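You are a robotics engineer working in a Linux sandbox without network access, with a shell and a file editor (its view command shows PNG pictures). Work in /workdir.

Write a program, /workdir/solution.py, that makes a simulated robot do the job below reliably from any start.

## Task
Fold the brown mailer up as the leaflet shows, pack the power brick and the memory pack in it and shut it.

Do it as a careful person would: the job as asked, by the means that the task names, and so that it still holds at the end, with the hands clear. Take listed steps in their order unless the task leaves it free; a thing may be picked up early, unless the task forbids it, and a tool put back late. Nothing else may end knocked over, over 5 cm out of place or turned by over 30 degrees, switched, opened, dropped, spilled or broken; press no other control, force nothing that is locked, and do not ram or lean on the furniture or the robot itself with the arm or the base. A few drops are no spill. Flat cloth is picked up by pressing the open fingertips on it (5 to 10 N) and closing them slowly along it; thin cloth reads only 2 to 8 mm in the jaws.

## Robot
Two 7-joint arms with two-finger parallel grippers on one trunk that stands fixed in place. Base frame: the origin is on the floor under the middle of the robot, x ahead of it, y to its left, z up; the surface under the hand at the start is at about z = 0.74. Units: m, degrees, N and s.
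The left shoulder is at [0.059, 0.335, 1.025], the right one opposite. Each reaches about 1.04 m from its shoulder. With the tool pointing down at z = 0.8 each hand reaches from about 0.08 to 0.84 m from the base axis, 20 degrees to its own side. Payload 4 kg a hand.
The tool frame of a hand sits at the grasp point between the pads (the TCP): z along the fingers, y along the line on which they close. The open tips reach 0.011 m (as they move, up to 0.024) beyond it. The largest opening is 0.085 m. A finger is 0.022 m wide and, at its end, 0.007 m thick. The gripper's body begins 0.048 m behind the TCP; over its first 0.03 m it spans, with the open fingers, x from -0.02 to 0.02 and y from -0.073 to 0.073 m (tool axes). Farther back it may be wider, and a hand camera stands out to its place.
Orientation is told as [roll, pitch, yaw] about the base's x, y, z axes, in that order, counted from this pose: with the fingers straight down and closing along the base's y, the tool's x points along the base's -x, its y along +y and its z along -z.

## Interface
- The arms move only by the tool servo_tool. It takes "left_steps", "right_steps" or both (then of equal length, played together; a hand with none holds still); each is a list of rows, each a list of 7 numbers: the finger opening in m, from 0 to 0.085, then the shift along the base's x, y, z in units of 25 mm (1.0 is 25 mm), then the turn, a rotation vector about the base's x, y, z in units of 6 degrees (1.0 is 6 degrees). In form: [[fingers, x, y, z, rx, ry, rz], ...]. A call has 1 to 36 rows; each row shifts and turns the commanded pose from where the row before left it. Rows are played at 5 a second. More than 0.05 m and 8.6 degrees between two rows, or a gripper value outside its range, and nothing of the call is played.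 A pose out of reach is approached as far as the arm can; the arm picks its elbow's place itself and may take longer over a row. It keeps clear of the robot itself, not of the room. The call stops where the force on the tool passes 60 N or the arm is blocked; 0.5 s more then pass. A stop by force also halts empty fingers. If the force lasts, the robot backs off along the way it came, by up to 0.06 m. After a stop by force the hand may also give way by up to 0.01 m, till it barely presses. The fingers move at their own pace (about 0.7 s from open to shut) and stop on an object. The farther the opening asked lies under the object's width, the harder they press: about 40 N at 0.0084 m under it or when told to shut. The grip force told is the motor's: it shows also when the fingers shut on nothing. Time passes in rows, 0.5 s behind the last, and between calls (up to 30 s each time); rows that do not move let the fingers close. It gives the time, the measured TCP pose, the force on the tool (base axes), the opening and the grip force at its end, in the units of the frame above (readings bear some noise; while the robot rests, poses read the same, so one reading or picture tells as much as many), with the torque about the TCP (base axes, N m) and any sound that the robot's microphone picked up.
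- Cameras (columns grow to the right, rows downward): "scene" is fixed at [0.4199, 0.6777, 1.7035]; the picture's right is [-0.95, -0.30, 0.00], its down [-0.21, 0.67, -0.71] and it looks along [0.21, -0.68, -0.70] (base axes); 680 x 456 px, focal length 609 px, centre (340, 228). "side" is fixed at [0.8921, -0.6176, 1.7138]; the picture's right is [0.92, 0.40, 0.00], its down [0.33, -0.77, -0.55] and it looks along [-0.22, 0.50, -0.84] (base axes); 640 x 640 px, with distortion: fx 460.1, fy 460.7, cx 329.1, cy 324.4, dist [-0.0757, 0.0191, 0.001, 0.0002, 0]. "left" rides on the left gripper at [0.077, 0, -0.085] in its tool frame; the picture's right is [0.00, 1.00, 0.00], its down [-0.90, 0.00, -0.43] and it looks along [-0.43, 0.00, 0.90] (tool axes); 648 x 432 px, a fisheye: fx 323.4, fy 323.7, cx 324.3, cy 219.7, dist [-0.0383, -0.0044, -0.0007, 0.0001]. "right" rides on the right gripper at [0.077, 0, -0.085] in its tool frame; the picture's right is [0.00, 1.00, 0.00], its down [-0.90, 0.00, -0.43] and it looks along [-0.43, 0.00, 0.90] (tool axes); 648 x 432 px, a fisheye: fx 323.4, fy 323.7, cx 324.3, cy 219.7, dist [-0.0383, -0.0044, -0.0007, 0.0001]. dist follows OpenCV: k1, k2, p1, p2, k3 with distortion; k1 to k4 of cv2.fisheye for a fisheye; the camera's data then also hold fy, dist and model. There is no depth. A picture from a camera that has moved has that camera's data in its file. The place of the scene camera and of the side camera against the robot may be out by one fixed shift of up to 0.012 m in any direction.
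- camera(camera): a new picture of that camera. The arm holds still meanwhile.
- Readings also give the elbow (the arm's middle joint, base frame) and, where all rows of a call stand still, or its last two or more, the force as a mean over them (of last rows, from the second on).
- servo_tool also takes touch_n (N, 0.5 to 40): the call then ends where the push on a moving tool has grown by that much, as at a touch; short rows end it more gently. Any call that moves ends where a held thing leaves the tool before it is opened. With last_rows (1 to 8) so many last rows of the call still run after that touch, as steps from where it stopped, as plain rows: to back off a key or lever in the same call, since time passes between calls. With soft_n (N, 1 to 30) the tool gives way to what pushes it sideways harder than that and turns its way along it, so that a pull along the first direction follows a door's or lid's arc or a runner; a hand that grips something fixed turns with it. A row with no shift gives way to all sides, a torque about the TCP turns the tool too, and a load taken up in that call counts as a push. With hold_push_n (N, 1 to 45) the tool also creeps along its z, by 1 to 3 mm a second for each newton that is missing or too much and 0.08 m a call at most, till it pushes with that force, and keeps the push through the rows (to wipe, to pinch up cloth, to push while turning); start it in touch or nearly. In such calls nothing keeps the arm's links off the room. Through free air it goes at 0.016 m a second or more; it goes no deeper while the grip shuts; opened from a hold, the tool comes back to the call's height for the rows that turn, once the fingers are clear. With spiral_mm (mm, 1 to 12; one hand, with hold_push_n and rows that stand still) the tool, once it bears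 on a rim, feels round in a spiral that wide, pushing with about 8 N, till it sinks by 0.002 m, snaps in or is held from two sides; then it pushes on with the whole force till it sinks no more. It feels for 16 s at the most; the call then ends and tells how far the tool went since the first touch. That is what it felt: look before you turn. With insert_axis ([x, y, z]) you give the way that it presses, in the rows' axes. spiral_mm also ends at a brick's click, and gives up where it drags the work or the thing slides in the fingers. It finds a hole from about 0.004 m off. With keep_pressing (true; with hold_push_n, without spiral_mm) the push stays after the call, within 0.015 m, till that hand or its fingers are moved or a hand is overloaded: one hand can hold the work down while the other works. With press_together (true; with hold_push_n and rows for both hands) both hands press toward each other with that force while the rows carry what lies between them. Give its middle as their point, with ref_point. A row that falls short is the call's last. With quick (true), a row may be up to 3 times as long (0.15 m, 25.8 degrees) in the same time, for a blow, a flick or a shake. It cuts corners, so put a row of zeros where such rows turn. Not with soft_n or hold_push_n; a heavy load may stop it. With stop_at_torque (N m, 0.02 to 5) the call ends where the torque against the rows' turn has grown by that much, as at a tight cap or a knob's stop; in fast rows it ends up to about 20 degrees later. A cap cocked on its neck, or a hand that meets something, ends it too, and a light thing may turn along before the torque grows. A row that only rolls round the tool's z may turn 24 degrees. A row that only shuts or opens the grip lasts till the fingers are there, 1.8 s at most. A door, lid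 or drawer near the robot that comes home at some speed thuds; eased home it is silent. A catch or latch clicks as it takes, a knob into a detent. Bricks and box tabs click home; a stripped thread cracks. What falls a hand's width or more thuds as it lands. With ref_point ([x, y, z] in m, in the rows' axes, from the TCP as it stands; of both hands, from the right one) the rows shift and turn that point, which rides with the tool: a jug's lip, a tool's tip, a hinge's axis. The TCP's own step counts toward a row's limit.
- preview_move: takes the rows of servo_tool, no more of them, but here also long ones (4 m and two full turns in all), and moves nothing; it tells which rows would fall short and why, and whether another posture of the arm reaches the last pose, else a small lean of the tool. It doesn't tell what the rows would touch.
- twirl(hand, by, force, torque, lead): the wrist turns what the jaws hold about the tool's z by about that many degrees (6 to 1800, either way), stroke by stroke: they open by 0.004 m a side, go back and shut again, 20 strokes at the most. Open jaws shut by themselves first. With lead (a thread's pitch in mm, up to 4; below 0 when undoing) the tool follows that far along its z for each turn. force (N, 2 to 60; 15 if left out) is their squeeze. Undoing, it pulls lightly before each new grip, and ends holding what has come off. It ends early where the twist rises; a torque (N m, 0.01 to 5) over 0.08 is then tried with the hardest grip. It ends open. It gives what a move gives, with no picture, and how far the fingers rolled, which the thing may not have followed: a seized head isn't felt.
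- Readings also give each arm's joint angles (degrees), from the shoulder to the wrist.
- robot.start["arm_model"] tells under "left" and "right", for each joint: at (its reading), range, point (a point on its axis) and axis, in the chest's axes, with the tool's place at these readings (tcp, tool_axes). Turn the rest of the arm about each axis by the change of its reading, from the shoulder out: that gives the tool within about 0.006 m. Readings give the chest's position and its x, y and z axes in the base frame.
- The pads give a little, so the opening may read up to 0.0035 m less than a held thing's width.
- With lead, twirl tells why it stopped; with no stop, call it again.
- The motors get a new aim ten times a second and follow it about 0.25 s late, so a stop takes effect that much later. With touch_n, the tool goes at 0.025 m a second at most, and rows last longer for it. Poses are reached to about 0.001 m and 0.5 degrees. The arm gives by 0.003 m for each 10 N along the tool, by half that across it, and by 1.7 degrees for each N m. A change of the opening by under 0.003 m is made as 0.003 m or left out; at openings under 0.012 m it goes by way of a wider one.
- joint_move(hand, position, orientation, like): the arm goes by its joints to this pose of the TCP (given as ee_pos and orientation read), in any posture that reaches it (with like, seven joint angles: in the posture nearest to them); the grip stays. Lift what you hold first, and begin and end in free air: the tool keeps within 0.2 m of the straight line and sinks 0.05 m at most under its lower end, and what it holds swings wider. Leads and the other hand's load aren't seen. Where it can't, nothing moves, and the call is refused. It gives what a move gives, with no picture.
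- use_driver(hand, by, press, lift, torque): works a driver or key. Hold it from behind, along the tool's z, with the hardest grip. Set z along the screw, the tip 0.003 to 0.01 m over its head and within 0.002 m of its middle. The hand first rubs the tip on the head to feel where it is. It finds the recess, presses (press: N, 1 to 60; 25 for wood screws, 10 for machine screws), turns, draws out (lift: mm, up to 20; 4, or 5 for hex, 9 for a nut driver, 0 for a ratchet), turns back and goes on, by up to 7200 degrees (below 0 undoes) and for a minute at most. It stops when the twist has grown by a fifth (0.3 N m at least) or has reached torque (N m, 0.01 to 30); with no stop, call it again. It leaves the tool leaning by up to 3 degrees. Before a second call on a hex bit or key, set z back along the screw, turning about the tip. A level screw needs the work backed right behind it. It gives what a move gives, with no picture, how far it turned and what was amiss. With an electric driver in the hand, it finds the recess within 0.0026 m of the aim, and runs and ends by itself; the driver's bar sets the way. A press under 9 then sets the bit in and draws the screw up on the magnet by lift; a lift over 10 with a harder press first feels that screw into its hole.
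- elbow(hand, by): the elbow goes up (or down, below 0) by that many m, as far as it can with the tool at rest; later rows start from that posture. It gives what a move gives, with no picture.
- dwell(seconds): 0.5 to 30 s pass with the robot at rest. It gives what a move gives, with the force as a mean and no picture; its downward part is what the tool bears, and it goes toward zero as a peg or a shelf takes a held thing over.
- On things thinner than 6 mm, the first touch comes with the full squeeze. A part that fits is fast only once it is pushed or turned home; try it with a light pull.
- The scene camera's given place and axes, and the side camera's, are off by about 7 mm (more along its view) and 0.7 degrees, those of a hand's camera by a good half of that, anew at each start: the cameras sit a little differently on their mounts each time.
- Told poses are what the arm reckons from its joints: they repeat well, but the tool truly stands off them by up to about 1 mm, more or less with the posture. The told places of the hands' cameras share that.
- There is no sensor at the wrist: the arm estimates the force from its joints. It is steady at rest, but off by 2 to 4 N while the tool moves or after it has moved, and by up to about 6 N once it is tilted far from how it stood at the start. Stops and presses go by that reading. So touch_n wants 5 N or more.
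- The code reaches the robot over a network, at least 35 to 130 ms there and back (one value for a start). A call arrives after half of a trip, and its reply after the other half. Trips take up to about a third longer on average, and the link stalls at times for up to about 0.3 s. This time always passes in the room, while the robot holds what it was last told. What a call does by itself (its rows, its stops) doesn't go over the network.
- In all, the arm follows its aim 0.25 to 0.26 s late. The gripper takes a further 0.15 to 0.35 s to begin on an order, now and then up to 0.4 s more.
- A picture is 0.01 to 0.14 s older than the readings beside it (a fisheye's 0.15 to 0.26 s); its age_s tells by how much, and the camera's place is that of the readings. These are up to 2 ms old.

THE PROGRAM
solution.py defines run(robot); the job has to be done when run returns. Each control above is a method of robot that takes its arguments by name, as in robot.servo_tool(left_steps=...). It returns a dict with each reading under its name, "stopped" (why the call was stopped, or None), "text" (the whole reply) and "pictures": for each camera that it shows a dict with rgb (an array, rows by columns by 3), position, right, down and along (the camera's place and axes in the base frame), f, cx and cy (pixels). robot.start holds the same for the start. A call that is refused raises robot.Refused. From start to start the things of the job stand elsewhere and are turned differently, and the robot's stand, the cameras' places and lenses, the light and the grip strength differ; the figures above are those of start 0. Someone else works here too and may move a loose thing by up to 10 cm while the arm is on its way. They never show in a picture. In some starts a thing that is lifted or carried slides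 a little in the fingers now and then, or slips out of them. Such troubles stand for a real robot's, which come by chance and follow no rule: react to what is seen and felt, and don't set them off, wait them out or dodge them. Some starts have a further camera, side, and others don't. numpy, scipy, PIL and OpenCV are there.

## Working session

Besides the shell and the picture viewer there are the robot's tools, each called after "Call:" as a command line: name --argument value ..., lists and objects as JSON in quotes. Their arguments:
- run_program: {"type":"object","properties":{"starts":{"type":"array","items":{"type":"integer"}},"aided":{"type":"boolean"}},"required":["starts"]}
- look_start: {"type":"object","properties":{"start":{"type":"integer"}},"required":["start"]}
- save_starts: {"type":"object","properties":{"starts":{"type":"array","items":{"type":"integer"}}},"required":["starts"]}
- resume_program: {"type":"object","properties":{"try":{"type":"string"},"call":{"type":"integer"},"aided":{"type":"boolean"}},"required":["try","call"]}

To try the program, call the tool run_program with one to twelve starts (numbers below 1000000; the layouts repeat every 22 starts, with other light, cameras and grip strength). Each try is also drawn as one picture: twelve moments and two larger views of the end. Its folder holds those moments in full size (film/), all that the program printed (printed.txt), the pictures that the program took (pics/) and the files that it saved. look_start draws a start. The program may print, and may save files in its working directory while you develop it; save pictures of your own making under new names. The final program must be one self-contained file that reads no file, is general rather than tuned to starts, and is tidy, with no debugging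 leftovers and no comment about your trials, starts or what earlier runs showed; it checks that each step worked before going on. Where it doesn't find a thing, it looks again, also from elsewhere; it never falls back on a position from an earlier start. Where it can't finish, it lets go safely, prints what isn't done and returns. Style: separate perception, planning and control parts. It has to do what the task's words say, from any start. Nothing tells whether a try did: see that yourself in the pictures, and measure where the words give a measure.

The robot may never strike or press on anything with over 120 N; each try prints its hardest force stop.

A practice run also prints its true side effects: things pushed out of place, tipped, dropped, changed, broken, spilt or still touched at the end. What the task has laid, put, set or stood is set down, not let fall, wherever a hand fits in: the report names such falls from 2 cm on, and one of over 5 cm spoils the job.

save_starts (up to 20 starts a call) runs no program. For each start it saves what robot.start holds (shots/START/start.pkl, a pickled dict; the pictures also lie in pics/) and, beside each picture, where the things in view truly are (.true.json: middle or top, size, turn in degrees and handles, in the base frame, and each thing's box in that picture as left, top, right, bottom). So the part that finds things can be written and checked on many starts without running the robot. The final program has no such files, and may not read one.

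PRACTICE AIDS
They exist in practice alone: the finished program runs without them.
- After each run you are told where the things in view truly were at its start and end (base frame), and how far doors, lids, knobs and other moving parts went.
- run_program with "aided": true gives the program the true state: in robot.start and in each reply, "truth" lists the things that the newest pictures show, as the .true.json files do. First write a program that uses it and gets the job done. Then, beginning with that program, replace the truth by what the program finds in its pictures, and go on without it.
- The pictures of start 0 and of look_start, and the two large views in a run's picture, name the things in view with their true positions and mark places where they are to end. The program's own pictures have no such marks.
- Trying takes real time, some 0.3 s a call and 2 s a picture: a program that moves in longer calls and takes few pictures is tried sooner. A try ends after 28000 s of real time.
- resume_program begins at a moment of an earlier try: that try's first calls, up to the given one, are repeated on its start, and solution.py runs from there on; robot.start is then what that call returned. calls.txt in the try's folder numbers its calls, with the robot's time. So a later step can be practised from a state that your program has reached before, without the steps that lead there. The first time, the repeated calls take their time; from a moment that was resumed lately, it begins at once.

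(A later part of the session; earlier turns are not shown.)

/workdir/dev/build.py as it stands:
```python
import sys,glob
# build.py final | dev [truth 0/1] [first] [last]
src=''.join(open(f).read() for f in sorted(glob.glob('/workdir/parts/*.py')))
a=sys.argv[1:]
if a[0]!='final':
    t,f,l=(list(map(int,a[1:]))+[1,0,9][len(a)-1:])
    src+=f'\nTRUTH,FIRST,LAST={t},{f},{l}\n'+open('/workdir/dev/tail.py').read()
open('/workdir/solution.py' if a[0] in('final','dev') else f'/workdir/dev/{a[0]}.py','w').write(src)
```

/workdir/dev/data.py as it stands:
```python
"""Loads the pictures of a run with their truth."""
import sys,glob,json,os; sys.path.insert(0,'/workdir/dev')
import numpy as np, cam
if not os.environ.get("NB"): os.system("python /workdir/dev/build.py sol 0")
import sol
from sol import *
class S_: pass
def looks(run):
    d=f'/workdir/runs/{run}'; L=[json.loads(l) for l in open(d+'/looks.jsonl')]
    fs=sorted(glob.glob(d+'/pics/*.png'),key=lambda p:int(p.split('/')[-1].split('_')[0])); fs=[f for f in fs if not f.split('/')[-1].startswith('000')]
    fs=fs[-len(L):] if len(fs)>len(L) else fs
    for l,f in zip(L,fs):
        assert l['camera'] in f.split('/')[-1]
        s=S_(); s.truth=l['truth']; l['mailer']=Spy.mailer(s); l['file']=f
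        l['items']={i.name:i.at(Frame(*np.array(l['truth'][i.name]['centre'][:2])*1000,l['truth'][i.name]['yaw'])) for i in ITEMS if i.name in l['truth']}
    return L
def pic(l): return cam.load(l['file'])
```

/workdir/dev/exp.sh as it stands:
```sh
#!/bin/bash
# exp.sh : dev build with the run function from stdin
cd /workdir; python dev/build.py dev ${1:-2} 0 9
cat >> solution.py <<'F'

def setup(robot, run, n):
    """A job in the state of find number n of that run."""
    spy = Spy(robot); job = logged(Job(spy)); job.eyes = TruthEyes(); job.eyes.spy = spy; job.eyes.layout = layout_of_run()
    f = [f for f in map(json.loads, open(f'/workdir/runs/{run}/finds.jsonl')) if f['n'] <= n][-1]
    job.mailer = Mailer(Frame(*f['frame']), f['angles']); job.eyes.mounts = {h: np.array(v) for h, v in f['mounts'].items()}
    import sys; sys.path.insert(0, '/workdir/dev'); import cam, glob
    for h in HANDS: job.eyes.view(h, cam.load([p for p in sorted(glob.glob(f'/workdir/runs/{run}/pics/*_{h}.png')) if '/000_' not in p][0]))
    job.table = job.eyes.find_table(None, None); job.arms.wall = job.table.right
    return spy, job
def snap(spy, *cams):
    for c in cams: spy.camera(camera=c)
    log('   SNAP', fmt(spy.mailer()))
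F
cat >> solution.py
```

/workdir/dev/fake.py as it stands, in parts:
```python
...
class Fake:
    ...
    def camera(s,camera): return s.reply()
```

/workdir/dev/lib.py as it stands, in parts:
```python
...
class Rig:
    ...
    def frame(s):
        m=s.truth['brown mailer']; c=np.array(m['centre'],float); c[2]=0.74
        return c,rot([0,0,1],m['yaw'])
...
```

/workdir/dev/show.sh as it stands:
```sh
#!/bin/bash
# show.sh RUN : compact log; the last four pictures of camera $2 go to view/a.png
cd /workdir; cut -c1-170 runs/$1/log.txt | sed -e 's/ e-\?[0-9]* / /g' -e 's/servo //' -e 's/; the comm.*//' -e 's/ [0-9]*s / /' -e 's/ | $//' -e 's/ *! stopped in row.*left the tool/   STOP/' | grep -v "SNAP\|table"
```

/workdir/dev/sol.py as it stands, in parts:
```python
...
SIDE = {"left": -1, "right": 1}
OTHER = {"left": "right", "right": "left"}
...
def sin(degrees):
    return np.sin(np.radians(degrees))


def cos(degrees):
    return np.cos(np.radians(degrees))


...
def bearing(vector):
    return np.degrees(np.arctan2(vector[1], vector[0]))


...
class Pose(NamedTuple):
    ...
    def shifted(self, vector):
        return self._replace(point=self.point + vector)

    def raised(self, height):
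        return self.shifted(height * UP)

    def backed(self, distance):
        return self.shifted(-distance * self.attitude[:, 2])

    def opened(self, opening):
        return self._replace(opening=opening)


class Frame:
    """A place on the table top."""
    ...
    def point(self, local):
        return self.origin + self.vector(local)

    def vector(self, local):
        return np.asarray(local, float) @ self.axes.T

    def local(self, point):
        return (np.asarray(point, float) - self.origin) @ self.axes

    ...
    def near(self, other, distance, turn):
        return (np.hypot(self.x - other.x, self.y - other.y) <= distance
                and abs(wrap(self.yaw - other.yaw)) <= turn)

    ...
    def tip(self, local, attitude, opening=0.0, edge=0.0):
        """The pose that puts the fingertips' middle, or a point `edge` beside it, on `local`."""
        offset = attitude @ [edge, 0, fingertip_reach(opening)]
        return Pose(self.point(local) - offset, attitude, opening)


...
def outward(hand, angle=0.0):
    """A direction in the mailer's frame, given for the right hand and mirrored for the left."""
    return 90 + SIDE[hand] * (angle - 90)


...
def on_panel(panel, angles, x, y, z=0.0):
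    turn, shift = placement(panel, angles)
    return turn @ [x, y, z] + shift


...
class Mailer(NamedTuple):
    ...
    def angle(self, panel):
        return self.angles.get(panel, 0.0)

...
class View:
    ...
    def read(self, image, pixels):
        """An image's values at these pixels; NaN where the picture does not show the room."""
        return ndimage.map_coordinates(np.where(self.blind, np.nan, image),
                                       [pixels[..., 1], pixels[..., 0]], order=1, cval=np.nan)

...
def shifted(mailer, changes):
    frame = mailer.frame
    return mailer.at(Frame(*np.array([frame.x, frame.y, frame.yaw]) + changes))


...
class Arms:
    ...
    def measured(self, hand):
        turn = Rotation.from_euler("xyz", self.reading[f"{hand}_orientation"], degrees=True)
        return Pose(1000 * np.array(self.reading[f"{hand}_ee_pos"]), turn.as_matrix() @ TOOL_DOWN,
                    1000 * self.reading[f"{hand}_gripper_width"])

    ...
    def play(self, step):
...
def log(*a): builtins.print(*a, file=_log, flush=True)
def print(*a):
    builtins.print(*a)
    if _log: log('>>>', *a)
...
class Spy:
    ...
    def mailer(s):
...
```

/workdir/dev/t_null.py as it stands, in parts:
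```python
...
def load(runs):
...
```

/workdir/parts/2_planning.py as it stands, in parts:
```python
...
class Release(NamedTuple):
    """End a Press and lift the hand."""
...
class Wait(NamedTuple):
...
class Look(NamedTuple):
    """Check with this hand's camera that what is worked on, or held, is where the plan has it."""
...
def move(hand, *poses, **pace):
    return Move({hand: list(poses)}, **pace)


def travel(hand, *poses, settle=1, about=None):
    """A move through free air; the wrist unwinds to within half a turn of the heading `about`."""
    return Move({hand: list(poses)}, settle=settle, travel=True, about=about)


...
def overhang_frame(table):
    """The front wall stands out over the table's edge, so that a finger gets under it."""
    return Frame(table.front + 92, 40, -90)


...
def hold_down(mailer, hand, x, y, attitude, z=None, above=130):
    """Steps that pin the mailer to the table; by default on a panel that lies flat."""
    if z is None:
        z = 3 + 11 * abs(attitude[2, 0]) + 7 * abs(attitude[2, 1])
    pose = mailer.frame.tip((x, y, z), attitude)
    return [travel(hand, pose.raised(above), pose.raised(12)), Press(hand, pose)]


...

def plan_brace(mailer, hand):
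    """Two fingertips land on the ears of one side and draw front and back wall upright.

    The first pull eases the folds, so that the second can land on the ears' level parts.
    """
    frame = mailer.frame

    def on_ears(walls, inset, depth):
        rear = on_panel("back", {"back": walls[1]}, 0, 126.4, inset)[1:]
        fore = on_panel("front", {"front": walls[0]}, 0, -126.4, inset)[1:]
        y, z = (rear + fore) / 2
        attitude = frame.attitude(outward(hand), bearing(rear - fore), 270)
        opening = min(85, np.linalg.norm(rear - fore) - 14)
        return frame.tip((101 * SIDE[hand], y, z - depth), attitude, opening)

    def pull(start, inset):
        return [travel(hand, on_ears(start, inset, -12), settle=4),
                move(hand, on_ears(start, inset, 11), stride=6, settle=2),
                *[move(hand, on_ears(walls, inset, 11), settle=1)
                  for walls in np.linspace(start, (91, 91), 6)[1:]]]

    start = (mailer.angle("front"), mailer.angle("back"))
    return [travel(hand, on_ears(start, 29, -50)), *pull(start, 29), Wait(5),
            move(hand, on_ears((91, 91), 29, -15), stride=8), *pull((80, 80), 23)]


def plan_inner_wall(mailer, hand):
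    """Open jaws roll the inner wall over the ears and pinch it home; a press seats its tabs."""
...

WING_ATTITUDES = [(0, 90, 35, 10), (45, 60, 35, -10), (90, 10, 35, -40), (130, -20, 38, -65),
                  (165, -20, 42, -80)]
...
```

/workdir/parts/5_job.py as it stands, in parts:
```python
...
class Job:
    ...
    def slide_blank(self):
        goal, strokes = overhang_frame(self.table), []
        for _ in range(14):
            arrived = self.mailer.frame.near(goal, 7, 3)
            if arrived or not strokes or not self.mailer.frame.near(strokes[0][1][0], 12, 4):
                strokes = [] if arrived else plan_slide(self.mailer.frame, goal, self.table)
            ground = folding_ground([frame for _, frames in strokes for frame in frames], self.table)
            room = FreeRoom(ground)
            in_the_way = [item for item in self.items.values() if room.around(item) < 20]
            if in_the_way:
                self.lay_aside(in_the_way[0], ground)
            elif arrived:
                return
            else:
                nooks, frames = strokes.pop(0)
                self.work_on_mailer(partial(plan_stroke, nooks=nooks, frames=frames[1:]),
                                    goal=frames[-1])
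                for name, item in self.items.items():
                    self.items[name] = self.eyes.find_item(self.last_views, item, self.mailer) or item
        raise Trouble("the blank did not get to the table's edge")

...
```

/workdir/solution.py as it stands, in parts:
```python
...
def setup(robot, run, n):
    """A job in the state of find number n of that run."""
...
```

Call:
resume_program --try "055_start14" --call 250 --aided true

```text
start 14: the program ran to its end; ended at 677 s after 25 calls; force stops 0; side effects: none; picture: runs/066_start14/film.png
truly, at the start (base frame, m): brown mailer middle [0.557, 0.087, 0.741], turned -69.0 degrees; power brick middle [0.634, 0.39, 0.752], turned -59.0 degrees; brown mailer inside top [0.561, 0.088, 0.743], turned -69.0 degrees; memory pack middle [0.699, -0.349, 0.749], turned 80.0 degrees; brown mailer left wall top middle [0.493, 0.249, 0.741], turned to 0.0 degrees (shut 90.0, open 0.0); brown mailer left outer wall middle [0.507, 0.215, 0.741], turned to 0.0 degrees (shut 90.0, open 0.0); brown mailer left inner wall middle [0.48, 0.284, 0.741], turned to 0.0 degrees (shut 90.0, open 0.0); brown mailer left back ear middle [0.598, 0.24, 0.741], turned to 0.0 degrees (shut 90.0, open 0.0); brown mailer right front ear middle [0.516, -0.067, 0.741], turned to -0.0 degrees (shut 90.0, open 0.0); brown mailer right inner wall middle [0.634, -0.11, 0.741], turned to 0.0 degrees (shut 90.0, open 0.0); brown mailer left front ear middle [0.423, 0.171, 0.741], turned to -0.0 degrees (shut 90.0, open 0.0); brown mailer right wall top middle [0.621, -0.076, 0.741], turned to 0.0 degrees (shut 90.0, open 0.0); brown mailer right outer wall middle [0.607, -0.041, 0.741], turned to 0.0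 degrees (shut 90.0, open 0.0); brown mailer left lid wing middle [0.691, 0.265, 0.741], turned to 0.0 degrees (shut 90.0, open 0.0); brown mailer back wall middle [0.646, 0.121, 0.741], turned to -0.0 degrees (shut 90.0, open 0.0); brown mailer front wall middle [0.468, 0.052, 0.741], turned to 0.0 degrees (shut 90.0, open 0.0)
truly, at the end (base frame, m): brown mailer middle [0.55, 0.058, 0.741], turned -88.0 degrees; power brick middle [0.723, 0.421, 0.752], turned 53.0 degrees; brown mailer inside top [0.554, 0.058, 0.743], turned -88.0 degrees; memory pack middle [0.699, -0.349, 0.749], turned 80.0 degrees; brown mailer right inner wall middle [0.553, -0.056, 0.817], turned to 59.9 degrees (shut 90.0, open 0.0); brown mailer right wall top middle [0.554, -0.086, 0.799], turned to 40.6 degrees (shut 90.0, open 0.0); brown mailer right lid wing middle [0.647, -0.056, 0.866], turned to -1.4 degrees (shut 90.0, open 0.0); brown mailer right front ear middle [0.511, -0.045, 0.779], turned to 86.0 degrees (shut 90.0, open 0.0); brown mailer right back ear middle [0.595, -0.043, 0.78], turned to 85.4 degrees (shut 90.0, open 0.0); brown mailer left lid wing middle [0.641, 0.178, 0.866], turned to -1.4 degrees (shut 90.0, open 0.0); brown mailer right outer wall middle [0.553, -0.066, 0.769], turned to 52.4 degrees (shut 90.0, open 0.0); brown mailer lid middle [0.643, 0.061, 0.865], turned to -1.0 degrees (shut 90.0, open 0.0); brown mailer tuck flap middle [0.666, 0.062, 0.953], turned to 1.0 degrees (shut 90.0, open 0.0); brown mailer left inner wall middle [0.545, 0.237, 0.819], turned to 1.2 degrees (shut 90.0, open 0.0); brown mailer front wall middle [0.481, 0.056, 0.774], turned to 77.8 degrees (shut 90.0, open 0.0); brown mailer left wall top middle [0.545, 0.212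, 0.792], turned to 1.2 degrees (shut 90.0, open 0.0)
truly, parts that move: brown mailer left wall top turns from 90 (shut) to 0 (open) degrees: 0 at the start, 0 to 1.3 on the way, 1.2 at the end; brown mailer left outer wall turns from 90 (shut) to 0 (open) degrees: 0 at the start, 0 to 46.4 on the way, 44.7 at the end; brown mailer left inner wall turns from 90 (shut) to 0 (open) degrees: 0 at the start, 0 to 1.3 on the way, 1.2 at the end; brown mailer left back ear turns from 90 (shut) to 0 (open) degrees: 0 at the start, 0 to 90.6 on the way, 87 at the end; brown mailer right front ear turns from 90 (shut) to 0 (open) degrees: -0 at the start, -0 to 106 on the way, 86 at the end; brown mailer right inner wall turns from 90 (shut) to 0 (open) degrees: 0 at the start, 0 to 110.8 on the way, 59.9 at the end; brown mailer left front ear turns from 90 (shut) to 0 (open) degrees: -0 at the start, -0 to 90.9 on the way, 86.4 at the end; brown mailer right wall top turns from 90 (shut) to 0 (open) degrees: 0 at the start, 0 to 71.2 on the way, 40.6 at the end
```

```bash
cd /workdir && dev/show.sh 066_start14
```

```text
[1] R1(94,-8,82) f[2,-1,1] g56 | (549.2,60.2,-89.0) back=92 LFE=89 LBE=89 LO=46 RFE=90 RBE=90 RO=90 RT=56 RI=17
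ANGLES [81, 92]
[3] L5(-98,4,63) f[1,1,17] g58 | (549.0,60.3,-89.0) LW=-2
ANGLES [81, 92]
[5] R4(91,-7,68) f[2,-1,3] g56 | RT=67 RI=26
ANGLES [81, 92]
[7] R3(86,-8,61) f[1,-1,5] g57 | RT=68 RI=36
[8] R3(87,-7,53) f[2,-3,3] g53 | RI=50
ANGLES [81, 90]
[10] R3(87,-7,44) f[-1,-1,2] g49 | RT=69 RI=59
[11] R3(88,-8,35) f[-1,-4,0] g43 | (549.1,60.3,-88.9) front=83 RT=70 RI=70
[12] R3(89,-8,28) f[-1,-1,4] g39 | RI=78
ANGLES [81, 90]
[14] R3(90,-8,20) f[0,1,1] g36 | RT=71 RI=83
[15] R3(91,-8,14) f[-1,-1,0] g33 | RI=88
[16] R13(101,-8,12) f[-5,-2,-1] g9 | (549.6,60.1,-88.7) LBE=88 RT=69 RI=111
[17] R5(102,-8,13) f[-3,-1,-1] g30 | RT=66 RI=104
[18] R3(99,-11,99) f[1,-2,-1] g30 | (550.0,58.0,-88.0) LFE=88 LO=45 RFE=88 RBE=89 RO=79 RT=44 RI=71 tilt2
[19] R4(97,-10,89) f[-1,-2,0] g0 | RFE=87 RO=78
[20] R2(97,-11,76) f[0,-2,0] g0 | RI=70 tilt1
[21] R8(95,-10,70) f[3,-6,22] g0 | RFE=89 RO=80 RT=47
[22] R2(96,-10,130) f[-2,-1,-3] g0 | (550.1,57.9,-88.0) lid=-9 RFE=86 RT=41 RI=60
[23] L3(-101,-2,72) f[1,-1,-1] g56 | (550.0,58.0,-88.0) LFE=86 LBE=87 RBE=85 RO=52
   STOP
[24] L2(-99,4,82) f[2,-1,0] g56
[25] L4(-99,4,192) f[0,0,-1] g56 | (549.6,58.1,-88.0) front=78
```

```bash
cd /workdir && dev/exp.sh <<'EOF'
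def angles(spy):
    M = spy.mailer(); out = []
    for w, sg in (('front', -1), ('back', 1)):
        p = M.frame.local(np.array(spy.truth[f'left {w} ear']['centre']) * 1000)
        out.append(round(float(90 - np.degrees((sg * p[1] - 33.0) / 34)) + 1.5 * (sg > 0)))
    return out
def run(robot):
    spy, job = setup(robot, '055_start14', 238)
    A = job.arms; F = job.mailer.frame
    steps = plan_inner_wall(job.mailer, 'right'); i = [k for k, s in enumerate(steps) if isinstance(s, Release)][0]
    steps = steps[i + 1 + len(plan_brace(job.mailer, 'left')):]
    log('text', spy.last['text'][:0])
    p = A.aims['left']; z0 = p.point[2]
    poses = steps[0].paths['right']
    A.play(move('right', poses[0], stride=6, settle=1)); spy.camera(camera='left'); log('ANGLES', angles(spy))
    for d in (0, 3, 3, 3):
        A.play(move('left', A.aims['left'].raised(d), settle=2)); spy.camera(camera='left'); log('ANGLES', round(A.measured('left').point[2] - z0, 1), angles(spy))
    for k, p in enumerate(poses[1:]):
        A.play(move('right', p, stride=6, settle=1))
        if k in (1, 4): spy.camera(camera='left'); log('ANGLES', angles(spy))
    for s in steps[1:]: A.play(s)
EOF
```

```text
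(no output)
```

Call:
resume_program --try "063_start14" --call 327 --aided true

```text
start 14: the program ran to its end; ended at 777 s after 28 calls; force stops 0; side effects: none; picture: runs/067_start14/film.png
truly, at the start (base frame, m): brown mailer middle [0.557, 0.087, 0.741], turned -69.0 degrees; power brick middle [0.634, 0.39, 0.752], turned -59.0 degrees; brown mailer inside top [0.561, 0.088, 0.743], turned -69.0 degrees; memory pack middle [0.699, -0.349, 0.749], turned 80.0 degrees; brown mailer left wall top middle [0.493, 0.249, 0.741], turned to 0.0 degrees (shut 90.0, open 0.0); brown mailer left outer wall middle [0.507, 0.215, 0.741], turned to 0.0 degrees (shut 90.0, open 0.0); brown mailer left inner wall middle [0.48, 0.284, 0.741], turned to 0.0 degrees (shut 90.0, open 0.0); brown mailer left back ear middle [0.598, 0.24, 0.741], turned to 0.0 degrees (shut 90.0, open 0.0); brown mailer right front ear middle [0.516, -0.067, 0.741], turned to -0.0 degrees (shut 90.0, open 0.0); brown mailer right inner wall middle [0.634, -0.11, 0.741], turned to 0.0 degrees (shut 90.0, open 0.0); brown mailer left front ear middle [0.423, 0.171, 0.741], turned to -0.0 degrees (shut 90.0, open 0.0); brown mailer right wall top middle [0.621, -0.076, 0.741], turned to 0.0 degrees (shut 90.0, open 0.0); brown mailer right outer wall middle [0.607, -0.041, 0.741], turned to 0.0 degrees (shut 90.0, open 0.0); brown mailer left lid wing middle [0.691, 0.265, 0.741], turned to 0.0 degrees (shut 90.0, open 0.0); brown mailer back wall middle [0.646, 0.121, 0.741], turned to -0.0 degrees (shut 90.0, open 0.0); brown mailer front wall middle [0.468, 0.052, 0.741], turned to 0.0 degrees (shut 90.0, open 0.0)
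truly, at the end (base frame, m): brown mailer middle [0.55, 0.061, 0.741], turned -89.0 degrees; power brick middle [0.723, 0.421, 0.752], turned 53.0 degrees; brown mailer inside top [0.554, 0.061, 0.743], turned -89.0 degrees; memory pack middle [0.699, -0.349, 0.749], turned 80.0 degrees; brown mailer right lid wing middle [0.618, -0.056, 0.87], turned to -1.4 degrees (shut 90.0, open 0.0); brown mailer right wall top middle [0.552, -0.039, 0.809], turned to 90.6 degrees (shut 90.0, open 0.0); brown mailer left lid wing middle [0.614, 0.179, 0.87], turned to -1.4 degrees (shut 90.0, open 0.0); brown mailer right inner wall middle [0.552, -0.036, 0.776], turned to 88.8 degrees (shut 90.0, open 0.0); brown mailer right outer wall middle [0.552, -0.043, 0.776], turned to 89.6 degrees (shut 90.0, open 0.0); brown mailer right front ear middle [0.518, -0.04, 0.774], turned to 89.5 degrees (shut 90.0, open 0.0); brown mailer tuck flap middle [0.619, 0.062, 0.96], turned to 0.8 degrees (shut 90.0, open 0.0); brown mailer lid middle [0.616, 0.062, 0.869], turned to -1.0 degrees (shut 90.0, open 0.0); brown mailer left inner wall middle [0.547, 0.241, 0.818], turned to 1.1 degrees (shut 90.0, open 0.0); brown mailer left wall top middle [0.548, 0.215, 0.791], turned to 1.1 degrees (shut 90.0, open 0.0); brown mailer front wall middle [0.489, 0.06, 0.775], turned to 90.1 degrees (shut 90.0, open 0.0); brown mailer back wall middle [0.613, 0.062, 0.776], turned to 88.8 degrees (shut 90.0, open 0.0)
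truly, parts that move: brown mailer left wall top turns from 90 (shut) to 0 (open) degrees: 0 at the start, 0 to 1.1 on the way, 1.1 at the end; brown mailer left outer wall turns from 90 (shut) to 0 (open) degrees: 0 at the start, 0 to 45.5 on the way, 44.1 at the end; brown mailer left inner wall turns from 90 (shut) to 0 (open) degrees: 0 at the start, 0 to 1.2 on the way, 1.1 at the end; brown mailer left back ear turns from 90 (shut) to 0 (open) degrees: 0 at the start, 0 to 89.4 on the way, 85.1 at the end; brown mailer right front ear turns from 90 (shut) to 0 (open) degrees: -0 at the start, -0 to 90 on the way, 89.5 at the end; brown mailer right inner wall turns from 90 (shut) to 0 (open) degrees: 0 at the start, 0 to 109.5 on the way, 88.8 at the end; brown mailer left front ear turns from 90 (shut) to 0 (open) degrees: -0 at the start, -0 to 88.4 on the way, 86.5 at the end; brown mailer right wall top turns from 90 (shut) to 0 (open) degrees: 0 at the start, 0 to 98.1 on the way, 90.6 at the end
```

```bash
cd /workdir && dev/show.sh 067_start14
```

```text
text 
[1] R4(91,-10,68) f[0,0,6] g56 | (550.3,61.0,-89.0) LFE=88 LBE=89 LO=46 RFE=90 RBE=90 RO=90 RT=66 RI=27
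ANGLES [91, 91]
[3] L3(-100,-4,64) f[1,-4,16] g59
ANGLES 0.0 [91, 91]
[5] L3(-100,-3,64) f[2,-3,13] g59
ANGLES 0.3 [91, 91]
[7] L3(-100,-3,64) f[2,-2,7] g58
ANGLES 0.5 [91, 91]
[9] L3(-101,-3,65) f[2,-1,3] g58 | RT=68
ANGLES 1.6 [91, 89]
[11] R3(87,-9,60) f[0,-1,3] g57 | LBE=88 RT=71 RI=34
[12] R3(87,-9,52) f[0,0,3] g53 | RT=78 RI=38
ANGLES [91, 89]
[14] R3(87,-9,43) f[0,0,2] g48 | RT=90 RI=37
[15] R3(89,-9,35) f[-2,-2,3] g43 | (550.3,61.0,-89.2) front=91 RO=89 RT=98 RI=41
[16] R3(89,-8,29) f[-3,0,2] g39 | RI=47
ANGLES [90, 90]
[18] R3(90,-9,20) f[-1,-2,1] g36 | RI=55
[19] R3(92,-9,14) f[-3,1,4] g33 | RI=61
[20] R13(101,-9,14) f[-6,-2,1] g9 | (550.6,60.5,-89.1) front=90 LFE=86 LBE=86 LO=44 RO=90 RT=71 RI=110
[21] R5(101,-9,15) f[-3,-2,0] g30 | (550.6,60.2,-89.1) RT=77 RI=102
[22] R3(102,-9,99) f[0,-2,-2] g30 | (550.7,60.3,-89.0) RT=78
[23] R4(99,-10,89) f[0,-2,0] g0 | RI=101
[24] R2(99,-9,76) f[-2,0,0] g0
[25] R8(98,-9,70) f[3,-6,23] g0 | RT=91 RI=89
   ! heard: click, click
[26] R2(100,-10,129) f[-1,-1,-3] g0 | (550.6,60.2,-89.1)
[27] L3(-102,-4,77) f[1,-1,-1] g60 | (550.3,60.7,-89.0) LBE=85
[28] L4(-102,-3,187) f[0,0,0] g60 | (550.2,60.8,-89.0)
```

```bash
cd /workdir && dev/exp.sh <<'EOF'
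def angles(spy):
    M = spy.mailer(); out = []
    for w, sg in (('front', -1), ('back', 1)):
        p = M.frame.local(np.array(spy.truth[f'left {w} ear']['centre']) * 1000)
        out.append(round(float(90 - np.degrees((sg * p[1] - 33.0) / 34)) + 1.5 * (sg > 0)))
    return out
def run(robot):
    spy, job = setup(robot, '055_start14', 238)
    A = job.arms; F = job.mailer.frame
    steps = plan_inner_wall(job.mailer, 'right'); i = [k for k, s in enumerate(steps) if isinstance(s, Release)][0]
    steps = steps[i + 1 + len(plan_brace(job.mailer, 'left')):]
    p = A.aims['left']; z0 = p.point[2]
    poses = steps[0].paths['right']
    A.play(move('right', poses[0], stride=6, settle=1)); spy.camera(camera='left'); log('ANGLES', angles(spy))
    for d in (12, 5, 5):
        A.play(move('left', A.aims['left'].raised(d), stride=4, settle=2)); spy.camera(camera='left'); log('ANGLES', round(A.measured('left').point[2] - z0, 1), angles(spy))
    for k, p in enumerate(poses[1:]):
        A.play(move('right', p, stride=6, settle=1))
        if k in (1, 4): spy.camera(camera='left'); log('ANGLES', angles(spy))
    for s in steps[1:]: A.play(s)
EOF
```

```text
(no output)
```

Call:
resume_program --try "055_start14" --call 250 --aided true

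```text
start 14: the program ran to its end; ended at 678 s after 26 calls; force stops 0; side effects: none; picture: runs/068_start14/film.png
truly, at the start (base frame, m): brown mailer middle [0.557, 0.087, 0.741], turned -69.0 degrees; power brick middle [0.634, 0.39, 0.752], turned -59.0 degrees; brown mailer inside top [0.561, 0.088, 0.743], turned -69.0 degrees; memory pack middle [0.699, -0.349, 0.749], turned 80.0 degrees; brown mailer left wall top middle [0.493, 0.249, 0.741], turned to 0.0 degrees (shut 90.0, open 0.0); brown mailer left outer wall middle [0.507, 0.215, 0.741], turned to 0.0 degrees (shut 90.0, open 0.0); brown mailer left inner wall middle [0.48, 0.284, 0.741], turned to 0.0 degrees (shut 90.0, open 0.0); brown mailer left back ear middle [0.598, 0.24, 0.741], turned to 0.0 degrees (shut 90.0, open 0.0); brown mailer right front ear middle [0.516, -0.067, 0.741], turned to -0.0 degrees (shut 90.0, open 0.0); brown mailer right inner wall middle [0.634, -0.11, 0.741], turned to 0.0 degrees (shut 90.0, open 0.0); brown mailer left front ear middle [0.423, 0.171, 0.741], turned to -0.0 degrees (shut 90.0, open 0.0); brown mailer right wall top middle [0.621, -0.076, 0.741], turned to 0.0 degrees (shut 90.0, open 0.0); brown mailer right outer wall middle [0.607, -0.041, 0.741], turned to 0.0 degrees (shut 90.0, open 0.0); brown mailer left lid wing middle [0.691, 0.265, 0.741], turned to 0.0 degrees (shut 90.0, open 0.0); brown mailer back wall middle [0.646, 0.121, 0.741], turned to -0.0 degrees (shut 90.0, open 0.0); brown mailer front wall middle [0.468, 0.052, 0.741], turned to 0.0 degrees (shut 90.0, open 0.0)
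truly, at the end (base frame, m): brown mailer middle [0.549, 0.059, 0.741], turned -89.0 degrees; power brick middle [0.723, 0.421, 0.752], turned 53.0 degrees; brown mailer inside top [0.553, 0.059, 0.743], turned -89.0 degrees; memory pack middle [0.699, -0.349, 0.749], turned 80.0 degrees; brown mailer right lid wing middle [0.621, -0.057, 0.87], turned to -1.4 degrees (shut 90.0, open 0.0); brown mailer right wall top middle [0.552, -0.041, 0.81], turned to 81.9 degrees (shut 90.0, open 0.0); brown mailer left lid wing middle [0.616, 0.178, 0.87], turned to -1.2 degrees (shut 90.0, open 0.0); brown mailer right inner wall middle [0.552, -0.037, 0.777], turned to 97.5 degrees (shut 90.0, open 0.0); brown mailer right outer wall middle [0.552, -0.044, 0.776], turned to 89.6 degrees (shut 90.0, open 0.0); brown mailer right front ear middle [0.516, -0.042, 0.776], turned to 89.5 degrees (shut 90.0, open 0.0); brown mailer right back ear middle [0.587, -0.04, 0.776], turned to 89.5 degrees (shut 90.0, open 0.0); brown mailer lid middle [0.618, 0.061, 0.869], turned to -0.6 degrees (shut 90.0, open 0.0); brown mailer tuck flap middle [0.623, 0.061, 0.959], turned to 1.1 degrees (shut 90.0, open 0.0); brown mailer left inner wall middle [0.545, 0.24, 0.817], turned to 1.0 degrees (shut 90.0, open 0.0); brown mailer front wall middle [0.486, 0.058, 0.775], turned to 87.2 degrees (shut 90.0, open 0.0); brown mailer back wall middle [0.613, 0.06, 0.776], turned to 87.1 degrees (shut 90.0, open 0.0)
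truly, parts that move: brown mailer left wall top turns from 90 (shut) to 0 (open) degrees: 0 at the start, 0 to 1.2 on the way, 1 at the end; brown mailer left outer wall turns from 90 (shut) to 0 (open) degrees: 0 at the start, 0 to 46 on the way, 43.3 at the end; brown mailer left inner wall turns from 90 (shut) to 0 (open) degrees: 0 at the start, 0 to 1.3 on the way, 1 at the end; brown mailer left back ear turns from 90 (shut) to 0 (open) degrees: 0 at the start, 0 to 88.9 on the way, 87.8 at the end; brown mailer right front ear turns from 90 (shut) to 0 (open) degrees: -0 at the start, -0 to 90.1 on the way, 89.5 at the end; brown mailer right inner wall turns from 90 (shut) to 0 (open) degrees: 0 at the start, 0 to 109.8 on the way, 97.5 at the end; brown mailer left front ear turns from 90 (shut) to 0 (open) degrees: -0 at the start, -0 to 89.4 on the way, 87.6 at the end; brown mailer right wall top turns from 90 (shut) to 0 (open) degrees: 0 at the start, 0 to 91.2 on the way, 81.9 at the end
```

```bash
cd /workdir && dev/show.sh 068_start14
```

```text
[1] R4(91,-7,68) f[0,-1,3] g56 | (549.0,60.3,-89.0) LFE=89 LBE=89 LO=46 RFE=90 RBE=90 RO=90 RT=66 RI=27
ANGLES [81, 92]
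[3] L5(-99,-2,65) f[1,0,0] g48 | LFE=88 LBE=88 RT=67
ANGLES 1.8 [81, 90]
[5] L4(-99,-4,70) f[0,-1,-2] g48 | (550.3,61.0,-90.0) RT=68 RI=26
ANGLES 7.3 [81, 84]
[7] L4(-99,-4,75) f[0,-1,-2] g48 | (550.0,61.0,-90.0)
ANGLES 11.7 [82, 83]
[9] R3(88,-7,60) f[2,-1,1] g56 | (550.0,61.7,-90.0) LO=45 RT=74 RI=31
[10] R3(88,-7,52) f[0,0,4] g52 | (550.0,61.0,-90.0) RT=80 RI=37
ANGLES [82, 83]
[12] R3(87,-8,44) f[-1,0,3] g49 | (550.3,60.3,-89.7) front=84 RT=85 RI=42
[13] R3(88,-8,35) f[-1,1,1] g43 | (550.3,60.1,-89.8) RT=88 RI=50
[14] R3(87,-8,28) f[-1,-2,3] g39 | (550.3,59.1,-89.8) RT=90 RI=56
ANGLES [83, 85]
[16] R3(87,-8,20) f[2,-1,0] g36 | (550.3,57.6,-89.7) LO=44 RT=91 RI=61
[17] R3(90,-8,14) f[-1,-1,3] g31 | (549.6,58.0,-89.2) front=85 RI=66
[18] R13(101,-8,13) f[-3,-2,3] g9 | (549.1,59.0,-88.9) front=83 LO=43 RT=70 RI=110
[19] R5(100,-7,13) f[-1,-1,-1] g30 | (548.8,58.6,-88.8) RT=71 RI=108
[20] R3(100,-8,98) f[0,-2,-1] g30 | (549.0,58.7,-89.0)
[21] R4(97,-7,89) f[-1,0,2] g0
[22] R2(98,-9,76) f[0,0,-1] g0
[23] R8(97,-8,71) f[2,-7,24] g0 | (549.3,59.0,-89.0) RT=81 RI=99
   ! heard: click, click
[24] R2(98,-8,130) f[1,-2,-1] g0 | RT=82 RI=98
[25] L3(-102,-8,85) f[1,-1,-1] g48
[26] L4(-102,-7,195) f[0,-1,0] g48 | (549.5,59.1,-88.8) front=87 back=87
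```

```bash
cd /workdir && python - <<'EOF'
import json
for l in open('runs/055_start14/calls.jsonl'):
    c=json.loads(l)
    if c['n'] in (228,234,236,251,260,265,273,274,275,276,283): print(c['n'],c['name'],c['r']['right_joint angles'],c['r']['right_elbow'],c['r']['right_orientation'])
import pickle
print(pickle.load(open('shots/14/start.pkl','rb'))['arm_model']['right']['range'])
EOF
cat dev/margins.py | head -40; grep -l "g85" runs/05[1-4]*/log.txt | head -0; for r in runs/05[1-4]*; do echo $r $(grep -c "== plan_inner_wall" $r/log.txt); done
```

```text
228 joint_move [26.7, 14.2, -0.7, 96.8, 13.5, 50.0, -34.3] [0.1552, -0.288, 1.4331] [0.1, 22.1, 179.9]
234 servo_tool [-26.7, 51.9, -48.6, 95.2, 21.1, 43.9, 158.5] [0.3497, -0.4839, 1.288] [21.9, -0.1, 1.1]
236 servo_tool [8.8, 49.7, -36.8, 80.1, 26.9, 55.6, 132.3] [0.3761, -0.288, 1.2999] [6.5, -0.3, 1.2]
251 servo_tool [15.4, 55.0, -31.5, 78.2, 31.4, 55.1, 127.6] [0.3921, -0.2451, 1.2688] [0.2, -0.2, 1.5]
260 servo_tool [13.0, 46.9, -35.8, 73.2, 27.4, 68.2, 131.3] [0.3579, -0.2678, 1.3149] [0.0, -0.1, 1.3]
265 servo_tool [25.3, 13.0, 1.7, 99.0, 11.2, 48.3, -29.6] [0.1478, -0.294, 1.4349] [0.1, 22.0, -179.8]
273 servo_tool [-31.8, 51.6, -59.0, 93.7, 0.6, 43.6, 160.3] [0.3329, -0.5091, 1.2899] [42.4, 5.9, -6.6]
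274 elbow [-25.8, 45.2, -45.2, 94.0, -17.0, 45.2, 174.7] [0.3231, -0.465, 1.324] [42.3, 6.0, -6.7]
275 servo_tool [-31.3, 53.3, -57.5, 93.0, -3.0, 44.0, 174.3] [0.341, -0.511, 1.28] [45.1, 0.2, 1.3]
276 elbow [-31.3, 53.2, -57.4, 93.1, -3.2, 44.0, 174.3] [0.341, -0.511, 1.2812] [45.1, 0.3, 1.3]
283 elbow [-30.8, 52.6, -56.5, 93.0, -4.6, 44.1, 175.3] [0.3398, -0.507, 1.2852] [45.1, 0.3, 1.3]
[[-175.0, 175.0], [-126.0, 126.0], [-175.0, 175.0], [2.0, 145.0], [-175.0, 175.0], [-117.0, 117.0], [-175.0, 175.0]]
import sys; sys.path.insert(0,'/workdir/dev')
from data import *
from builtins import print
from fake import Fake
np.set_printoptions(linewidth=200,suppress=True)
def terms(arm,hand,postures,poses,table):
    T=[];Q=[]
    for pose in poses:
        postures, miss, joints = arm.follow(postures, pose)
        elbow, wrist = joints[:, 3], joints[:, 5]
        links = np.concatenate([np.linspace(joints[:, 1], elbow, 5), np.linspace(elbow, wrist, 5)])
        T.append([100 - 40 * miss,4 * np.minimum(postures - arm.limits[:, 0], arm.limits[:, 1] - postures).min(1),45 + 1.5 * np.abs(postures[:, 5]),links[:, :, 1].min(0) - table.right - 55,700 - elbow[:, 1],-SIDE[hand] * elbow[:, 1] - 70,elbow[:, 2] - TABLE_TOP - 200,np.linalg.norm(links[:, :, :2] - STAND_POST, axis=2).min(0) - 90]); Q.append(postures)
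    return np.array(T),np.array(Q)
def show(k,steps,m,hands=HANDS):
    job=Job(Fake(k,verbose=False)); job.table=Table(*TABLES[str(k)]); job.mailer=m
    for h in hands:
        w=job.watch_poses()[h]; arm=job.arms.models[h]; P=route(steps,h,w,0); q=arm.swivels(USUAL_POSTURE,w); T,Q=terms(arm,h,q,P,job.table)
        M=T.min(0).min(0)
        for i in np.argsort(-M)[:3]:
            r,t=np.unravel_index(T[:,:,i].argmin(),T.shape[:2]); print(k,h,i,round(M[i]),'miss lim q6 wall ely elin elz post'.split()[t],f'row {r}/{len(P)}',np.round(q[i]),np.round(Q[r,i]))
if __name__=='__main__':
  for k in (0,4):
    t=Table(*TABLES[str(k)]); F=work_frame(t); A={'front':78,'back':72,'left outer':45,'right outer':45,**{f'{h} {w} ear':86 for h in HANDS for w in WALLS}}
    m=Mailer(F,A); show(k,plan_inner_wall(m,'right'),m); m=m.folded({'front':90,'back':90}); show(k,plan_inner_wall(m,'left'),m)
runs/051_start0 3
runs/051_start10 0
runs/051_start4 0
runs/051_start6 0
runs/052_start0 0
runs/052_start1 2
runs/052_start3 2
runs/052_start9 2
runs/053_start4 0
runs/054_start0 2
runs/054_start10 2
runs/054_start4 2
runs/054_start6 2
```

```bash
cd /workdir && rm -rf parts_bak_068 && cp -r parts parts_bak_068 && python - <<'EOF'
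p='parts/2_planning.py'; s=open(p).read()
a=s.index('def plan_brace('); b=s.index('WING_ATTITUDES = ')
new='''def on_ears(mailer, hand, walls=(91, 91), inset=22, depth=11):
    """Two fingertips on the ears of one side, `inset` from front and back wall at these angles."""
    fore = on_panel("front", {"front": walls[0]}, 0, -126.4, inset)[1:]
    rear = on_panel("back", {"back": walls[1]}, 0, 126.4, inset)[1:]
    y, z = (rear + fore) / 2
    attitude = mailer.frame.attitude(outward(hand), bearing(rear - fore), 270)
    opening = min(85, np.linalg.norm(rear - fore) - 14)
    return mailer.frame.tip((101 * SIDE[hand], y - 1, z - depth), attitude, opening)


def plan_brace(mailer, hand):
    """Bear on the ears of one side and so draw front and back wall upright.

    The first pull eases the folds, so that the second can land on the ears' level parts.
    """
    at = partial(on_ears, mailer, hand)

    def pull(start, inset):
        return [travel(hand, at(start, inset, -12), settle=4),
                move(hand, at(start, inset), stride=6, settle=2),
                *[move(hand, at(walls, inset), settle=1)
                  for walls in np.linspace(start, (91, 91), 6)[1:]]]

    start = (mailer.angle("front"), mailer.angle("back"))
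    return [travel(hand, at(start, 29, -50)), *pull(start, 29), Wait(5),
            move(hand, at(inset=29, depth=-15), stride=8), *pull((80, 80), 22)]


def plan_inner_wall(mailer, hand):
    """Open jaws roll the inner wall over the ears and pinch it home; a press seats its tabs."""
    frame, side, other = mailer.frame, SIDE[hand], OTHER[hand]

    def jaws(x, z, opening, lean=0.0):
        """The inner finger's gripping edge at (x, z)."""
        middle = (side * (x + opening / 2 * cos(lean)), -8, z - opening / 2 * sin(lean))
        return frame.tip(middle, frame.attitude(270, lean, outward(hand)), opening)

    def knuckling(x, z, lean):
        """The back of the inner finger at (x, z)."""
        return jaws(x + 7 * cos(lean), z - 7 * sin(lean), 56, lean)

    def behind_wall(angle, length):
        """While the wall lies flatter than the finger, its far edge bears on the finger."""
        slope = max(angle, 68)
        return (103.3 + length * cos(angle) - 20 * cos(slope) + 1.4 * sin(angle),
                1.4 + length * sin(angle) - 20 * sin(slope) - 1.4 * cos(angle))

    def raising(angle):
        return knuckling(*behind_wall(angle, 142), 22)

    def tipping(angle):
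        radius = np.interp(angle, (0, 90), (52, 50))
        return knuckling(103.3 - radius * sin(angle) + 1.4 * cos(angle),
                         69.4 + radius * cos(angle) + 1.4 * sin(angle),
                         np.interp(angle, (0, 75), (22, 6)))

    def shoving(angle):
        """The outer finger raises a wall that is bent already; the bent part is between the jaws."""
        x, z = behind_wall(angle, 71)
        return jaws(x - 85 * cos(22), z + 85 * sin(22), 85, 22)

    def lowering(angle):
        radius = np.interp(angle, (12, 24, 36, 48, 56, 62, 68), (40, 41, 43, 46, 50, 55, 59))
        x = 96.4 - radius * cos(angle) - 1.4 * sin(angle)
        z = 68.4 - radius * sin(angle) + 1.4 * cos(angle)
        opening = min(56, np.interp(angle, (0, 60), (114, 105.5)) - x)
        return jaws(x, z, opening, np.interp(angle, (0, 50), (6, 0)))

    def pinching(opening):
        return jaws(104.7 - max(opening, 10), 13, max(opening, 10)).opened(opening)

    def seating(z):
        return frame.tip((97 * side, -8, z), frame.attitude(270))

    outer = mailer.angle(f"{hand} outer")
    steps = [*hold_down(mailer, other, -58 * side, -8, frame.attitude(outward(other), 7)), Look(hand)]
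    if mailer.angle(f"{hand} top") + mailer.angle(f"{hand} inner") < 60:
        start, level = min(60, outer - 5), tipping(90)
        steps += [travel(hand, raising(start).shifted(frame.vector([30 * side, 0, 80])),
                         raising(start).shifted(frame.vector([15 * side, 0, 5]))),
                  move(hand, *map(raising, np.linspace(start, 90, 6)),
                       *map(tipping, range(15, 76, 15)), stride=12, settle=1),
                  move(hand, tipping(75).shifted(frame.vector([3 * side, 0, 0])), settle=1)]
    else:
        start, level = outer - 6, jaws(53, 76, 56, 20)
        steps += [travel(hand, shoving(start).backed(110), shoving(start).backed(60), settle=3),
                  move(hand, *map(shoving, np.linspace(start, 90, 7)), stride=10, settle=1),
                  move(hand, level, settle=3)]
    over_the_ears = [move(hand, *map(lowering, (12, 24, 36)), stride=6, settle=1)]
    if min(mailer.angle("front"), mailer.angle("back")) < 85:
        # Front and back wall must have play while the top of the side wall passes between them.
        steps += [Release(other, 100), *plan_brace(mailer, other)]
        over_the_ears = [move(other, on_ears(mailer, other, depth=-1), stride=5, settle=2),
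                         *over_the_ears, move(other, on_ears(mailer, other, depth=6), settle=1)]
    return steps + [
        move(hand, level, stride=6), *over_the_ears,
        move(hand, *map(lowering, (48, 56, 62)), stride=6),
        move(hand, lowering(68), stride=6, settle=1),
        move(hand, *[pinching(opening) for opening in np.repeat((26, 21, 16, 11, 0), 2)], settle=3),
        move(hand, pinching(0).opened(30), settle=4), move(hand, pinching(0).opened(30).backed(85)),
        travel(hand, seating(90), settle=3), travel(hand, seating(76)),
        move(hand, seating(62), seating(56), stride=5, settle=3), move(hand, seating(130)),
        Release(other, 130)]


'''
s=s[:a]+new+s[b:]
s=s.replace('''    return Frame(table.front + 92, 40, -90)
''','''    return Frame(table.front + 89, 40, -90)


def overhangs(frame, table):
    goal = overhang_frame(table)
    return abs(frame.x - goal.x) < 11 and frame.near(goal, 28, 4)
''')
open(p,'w').write(s)
p='parts/5_job.py'; s=open(p).read()
s=s.replace("arrived = self.mailer.frame.near(goal, 7, 3)","arrived = overhangs(self.mailer.frame, self.table)")
open(p,'w').write(s)
EOF
dev/show.sh 055_start12 | grep -A200 "sliding" | grep "look\|==" | head -24; dev/show.sh 055_start13 | grep -A200 "sliding" | grep "look\|==" | head -16; grep table runs/055_start1[23]/log.txt
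```

```text
runs/055_start12/log.txt:  table [366.4, 882.0, -596.7, 680.0]
runs/055_start12/log.txt:##### sliding the blank to the table's edge real 79s
runs/055_start12/log.txt:    raise Trouble("the blank did not get to the table's edge")
runs/055_start12/log.txt:<run_path>.Trouble: the blank did not get to the table's edge
runs/055_start13/log.txt:  table [414.4, 912.0, -648.0, 629.9]
runs/055_start13/log.txt:##### sliding the blank to the table's edge real 78s
runs/055_start13/log.txt:    self.fold(plan_back_wall, partial(self.bring, sideways_frame(self.table), 20, 6),
```

```bash
cd /workdir && grep "look\|^==" runs/055_start12/log.txt | cut -c1-150 | head -14;  grep "look\|^==" runs/055_start13/log.txt | cut -c1-150 | head -22; sed -n '/== plan_stroke/,$p' runs/055_start12/log.txt | sed -n 28,42p | cut -c1-200
```

```text
== plan_parking {'place': (726, -297, 138), 'heading': 0, 'lean': 0, 'flip': 0} {'left': (None, 99), 'right': (None, 70)}
  look (523.3,40.0,-88.0)  q0.97 ERR [+0.8 -0.5 -0.3] 
== plan_parking {'place': (726, 423, -127), 'heading': 0, 'lean': 0, 'flip': 0} {'left': (None, 99), 'right': (None, 94)}
  look (523.3,40.0,-88.0)  q0.96 ERR [+0.6 -0.4 -0.3] 
== plan_stroke {} {'left': (None, 74), 'right': (None, 77)}
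  look (466.7,39.0,-93.0)  q0.94 ERR [+0.8 +0.1 +0.3] 
== plan_stroke {} {'left': (None, 74), 'right': (None, 76)}
  look (466.7,39.0,-93.0)  q0.94 ERR [+0.9 -0.5 +0.3] 
== plan_stroke {} {'left': (None, 74), 'right': (None, 77)}
  look (466.0,40.0,-92.0)  q0.94 ERR [+0.8 -0.0 -0.4] 
== plan_stroke {} {'left': (None, 74), 'right': (None, 77)}
  look (465.7,39.7,-92.0)  q0.94 ERR [+0.6 +0.1 -0.3] 
== plan_stroke {} {'left': (None, 74), 'right': (None, 77)}
  look (465.7,39.7,-92.0)  q0.94 ERR [+0.9 +0.1 -0.3] front+3
== plan_parking {'place': (774, 362, -133), 'heading': 0, 'lean': 18, 'flip': 0} {'left': (None, 82), 'right': (None, 93)}
  look (566.0,66.2,-131.2)  q0.95 ERR [-0.4 -0.5 -0.1] 
== plan_stroke {} {'left': (None, 80), 'right': (None, 67)}
  look (514.0,39.7,-92.0)  q0.96 ERR [-0.3 -0.3 -0.3] 
== plan_stroke {} {'left': (None, 79), 'right': (None, 79)}
  look (514.0,39.0,-92.0)  q0.95 ERR [-0.3 -0.3 -0.1] 
== plan_stroke {} {'left': (None, 79), 'right': (None, 80)}
  look (513.0,40.0,-92.0)  q0.96 ERR [+0.5 -0.9 -0.3] 
== plan_stroke {} {'left': (None, 78), 'right': (None, 79)}
  look (513.3,39.0,-92.0)  q0.95 ERR [+0.2 -0.6 -0.0] 
== plan_stroke {} {'left': (None, 78), 'right': (None, 79)}
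  look (513.3,39.0,-92.0)  q0.96 ERR [+0.3 -0.5 +0.0] 
== plan_stroke {} {'left': (None, 78), 'right': (None, 80)}
  look (513.3,39.0,-92.0)  q0.96 ERR [-0.2 -0.4 +0.1] front+3
== plan_front_wall {} {'left': (None, 66), 'right': ([-28, 52, -102, 98, 72, 89, -75], 47)}
  look (513.8,39.0,-91.7) front=78 q0.93 ERR [-0.1 -0.8 +0.0] 
== plan_carry {'goal': (594, 0, 0)} {'left': (None, 95), 'right': ([0, 14, -26, 99, 20, 50, -35], 46)}
  look (594.8,0.7,-0.1) front=78 q0.95 ERR [-0.6 +0.3 -0.1] 
== plan_back_wall {} {'left': (None, 93), 'right': (None, 42)}
  look (594.8,-2.3,-0.1) front=78 back=76 NONE (6, np.float64(0.6583333333333333), 44342)
  look (594.8,-2.3,-0.1) front=78 back=76 NONE (6, np.float64(0.6282660332541568), 72908)
    self.look(expected)
  look (466.0,40.0,-92.0)  q0.94 ERR [+0.8 -0.0 -0.4] 
  item memory pack [0.727, -0.296, 0.749] 138.0  ERR [-1.5 +1.5 +1.0] [0.82 0.42] 
  item power brick [0.727, 0.425, 0.752] 53.0  ERR [+2.0 -4.5 +1.0] [0.79 0.51] 
== plan_stroke {} {'left': (None, 74), 'right': (None, 77)}
[82] 182s servo L10(-173,-82,7) f[0,1,1] g0 e294 R10(173,83,8) f[-1,0,1] g0 e-257 | (466.2,39.8,-92.3)
[83] 183s servo L4(-166,-74,-0) f[0,1,1] g0 e287 R4(167,75,-0) f[0,1,2] g0 e-251 | 
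[84] 186s servo L13(-164,-89,0) f[-1,3,2] g0 e280 R13(163,74,-0) f[2,1,3] g0 e-251 | (465.8,39.6,-92.2)
[85] 188s servo L7(-168,-93,131) f[-1,1,1] g0 e323 R7(169,79,130) f[-2,-1,-1] g0 e-276 | (465.6,39.6,-92.0)
[86] 190s servo L8(-232,25,271) f[1,0,2] g0 e337 | (465.7,39.6,-92.2)
[87] 192s servo R7(228,41,270) f[0,2,0] g0 e-323 | (465.7,39.7,-92.0)
  look (465.7,39.7,-92.0)  q0.94 ERR [+0.6 +0.1 -0.3] 
  item memory pack [0.727, -0.296, 0.749] 138.0  ERR [-3.0 +1.5 -1.0] [0.82 0.42] 
  item power brick [0.727, 0.425, 0.752] 53.0  ERR [+2.0 -4.5 +1.0] [0.79 0.51] 
== plan_stroke {} {'left': (None, 74), 'right': (None, 77)}
[90] 197s servo L10(-174,-81,8) f[1,1,1] g0 e292 R10(173,81,8) f[-1,0,1] g0 e-258 | (465.6,39.6,-92.0)
```

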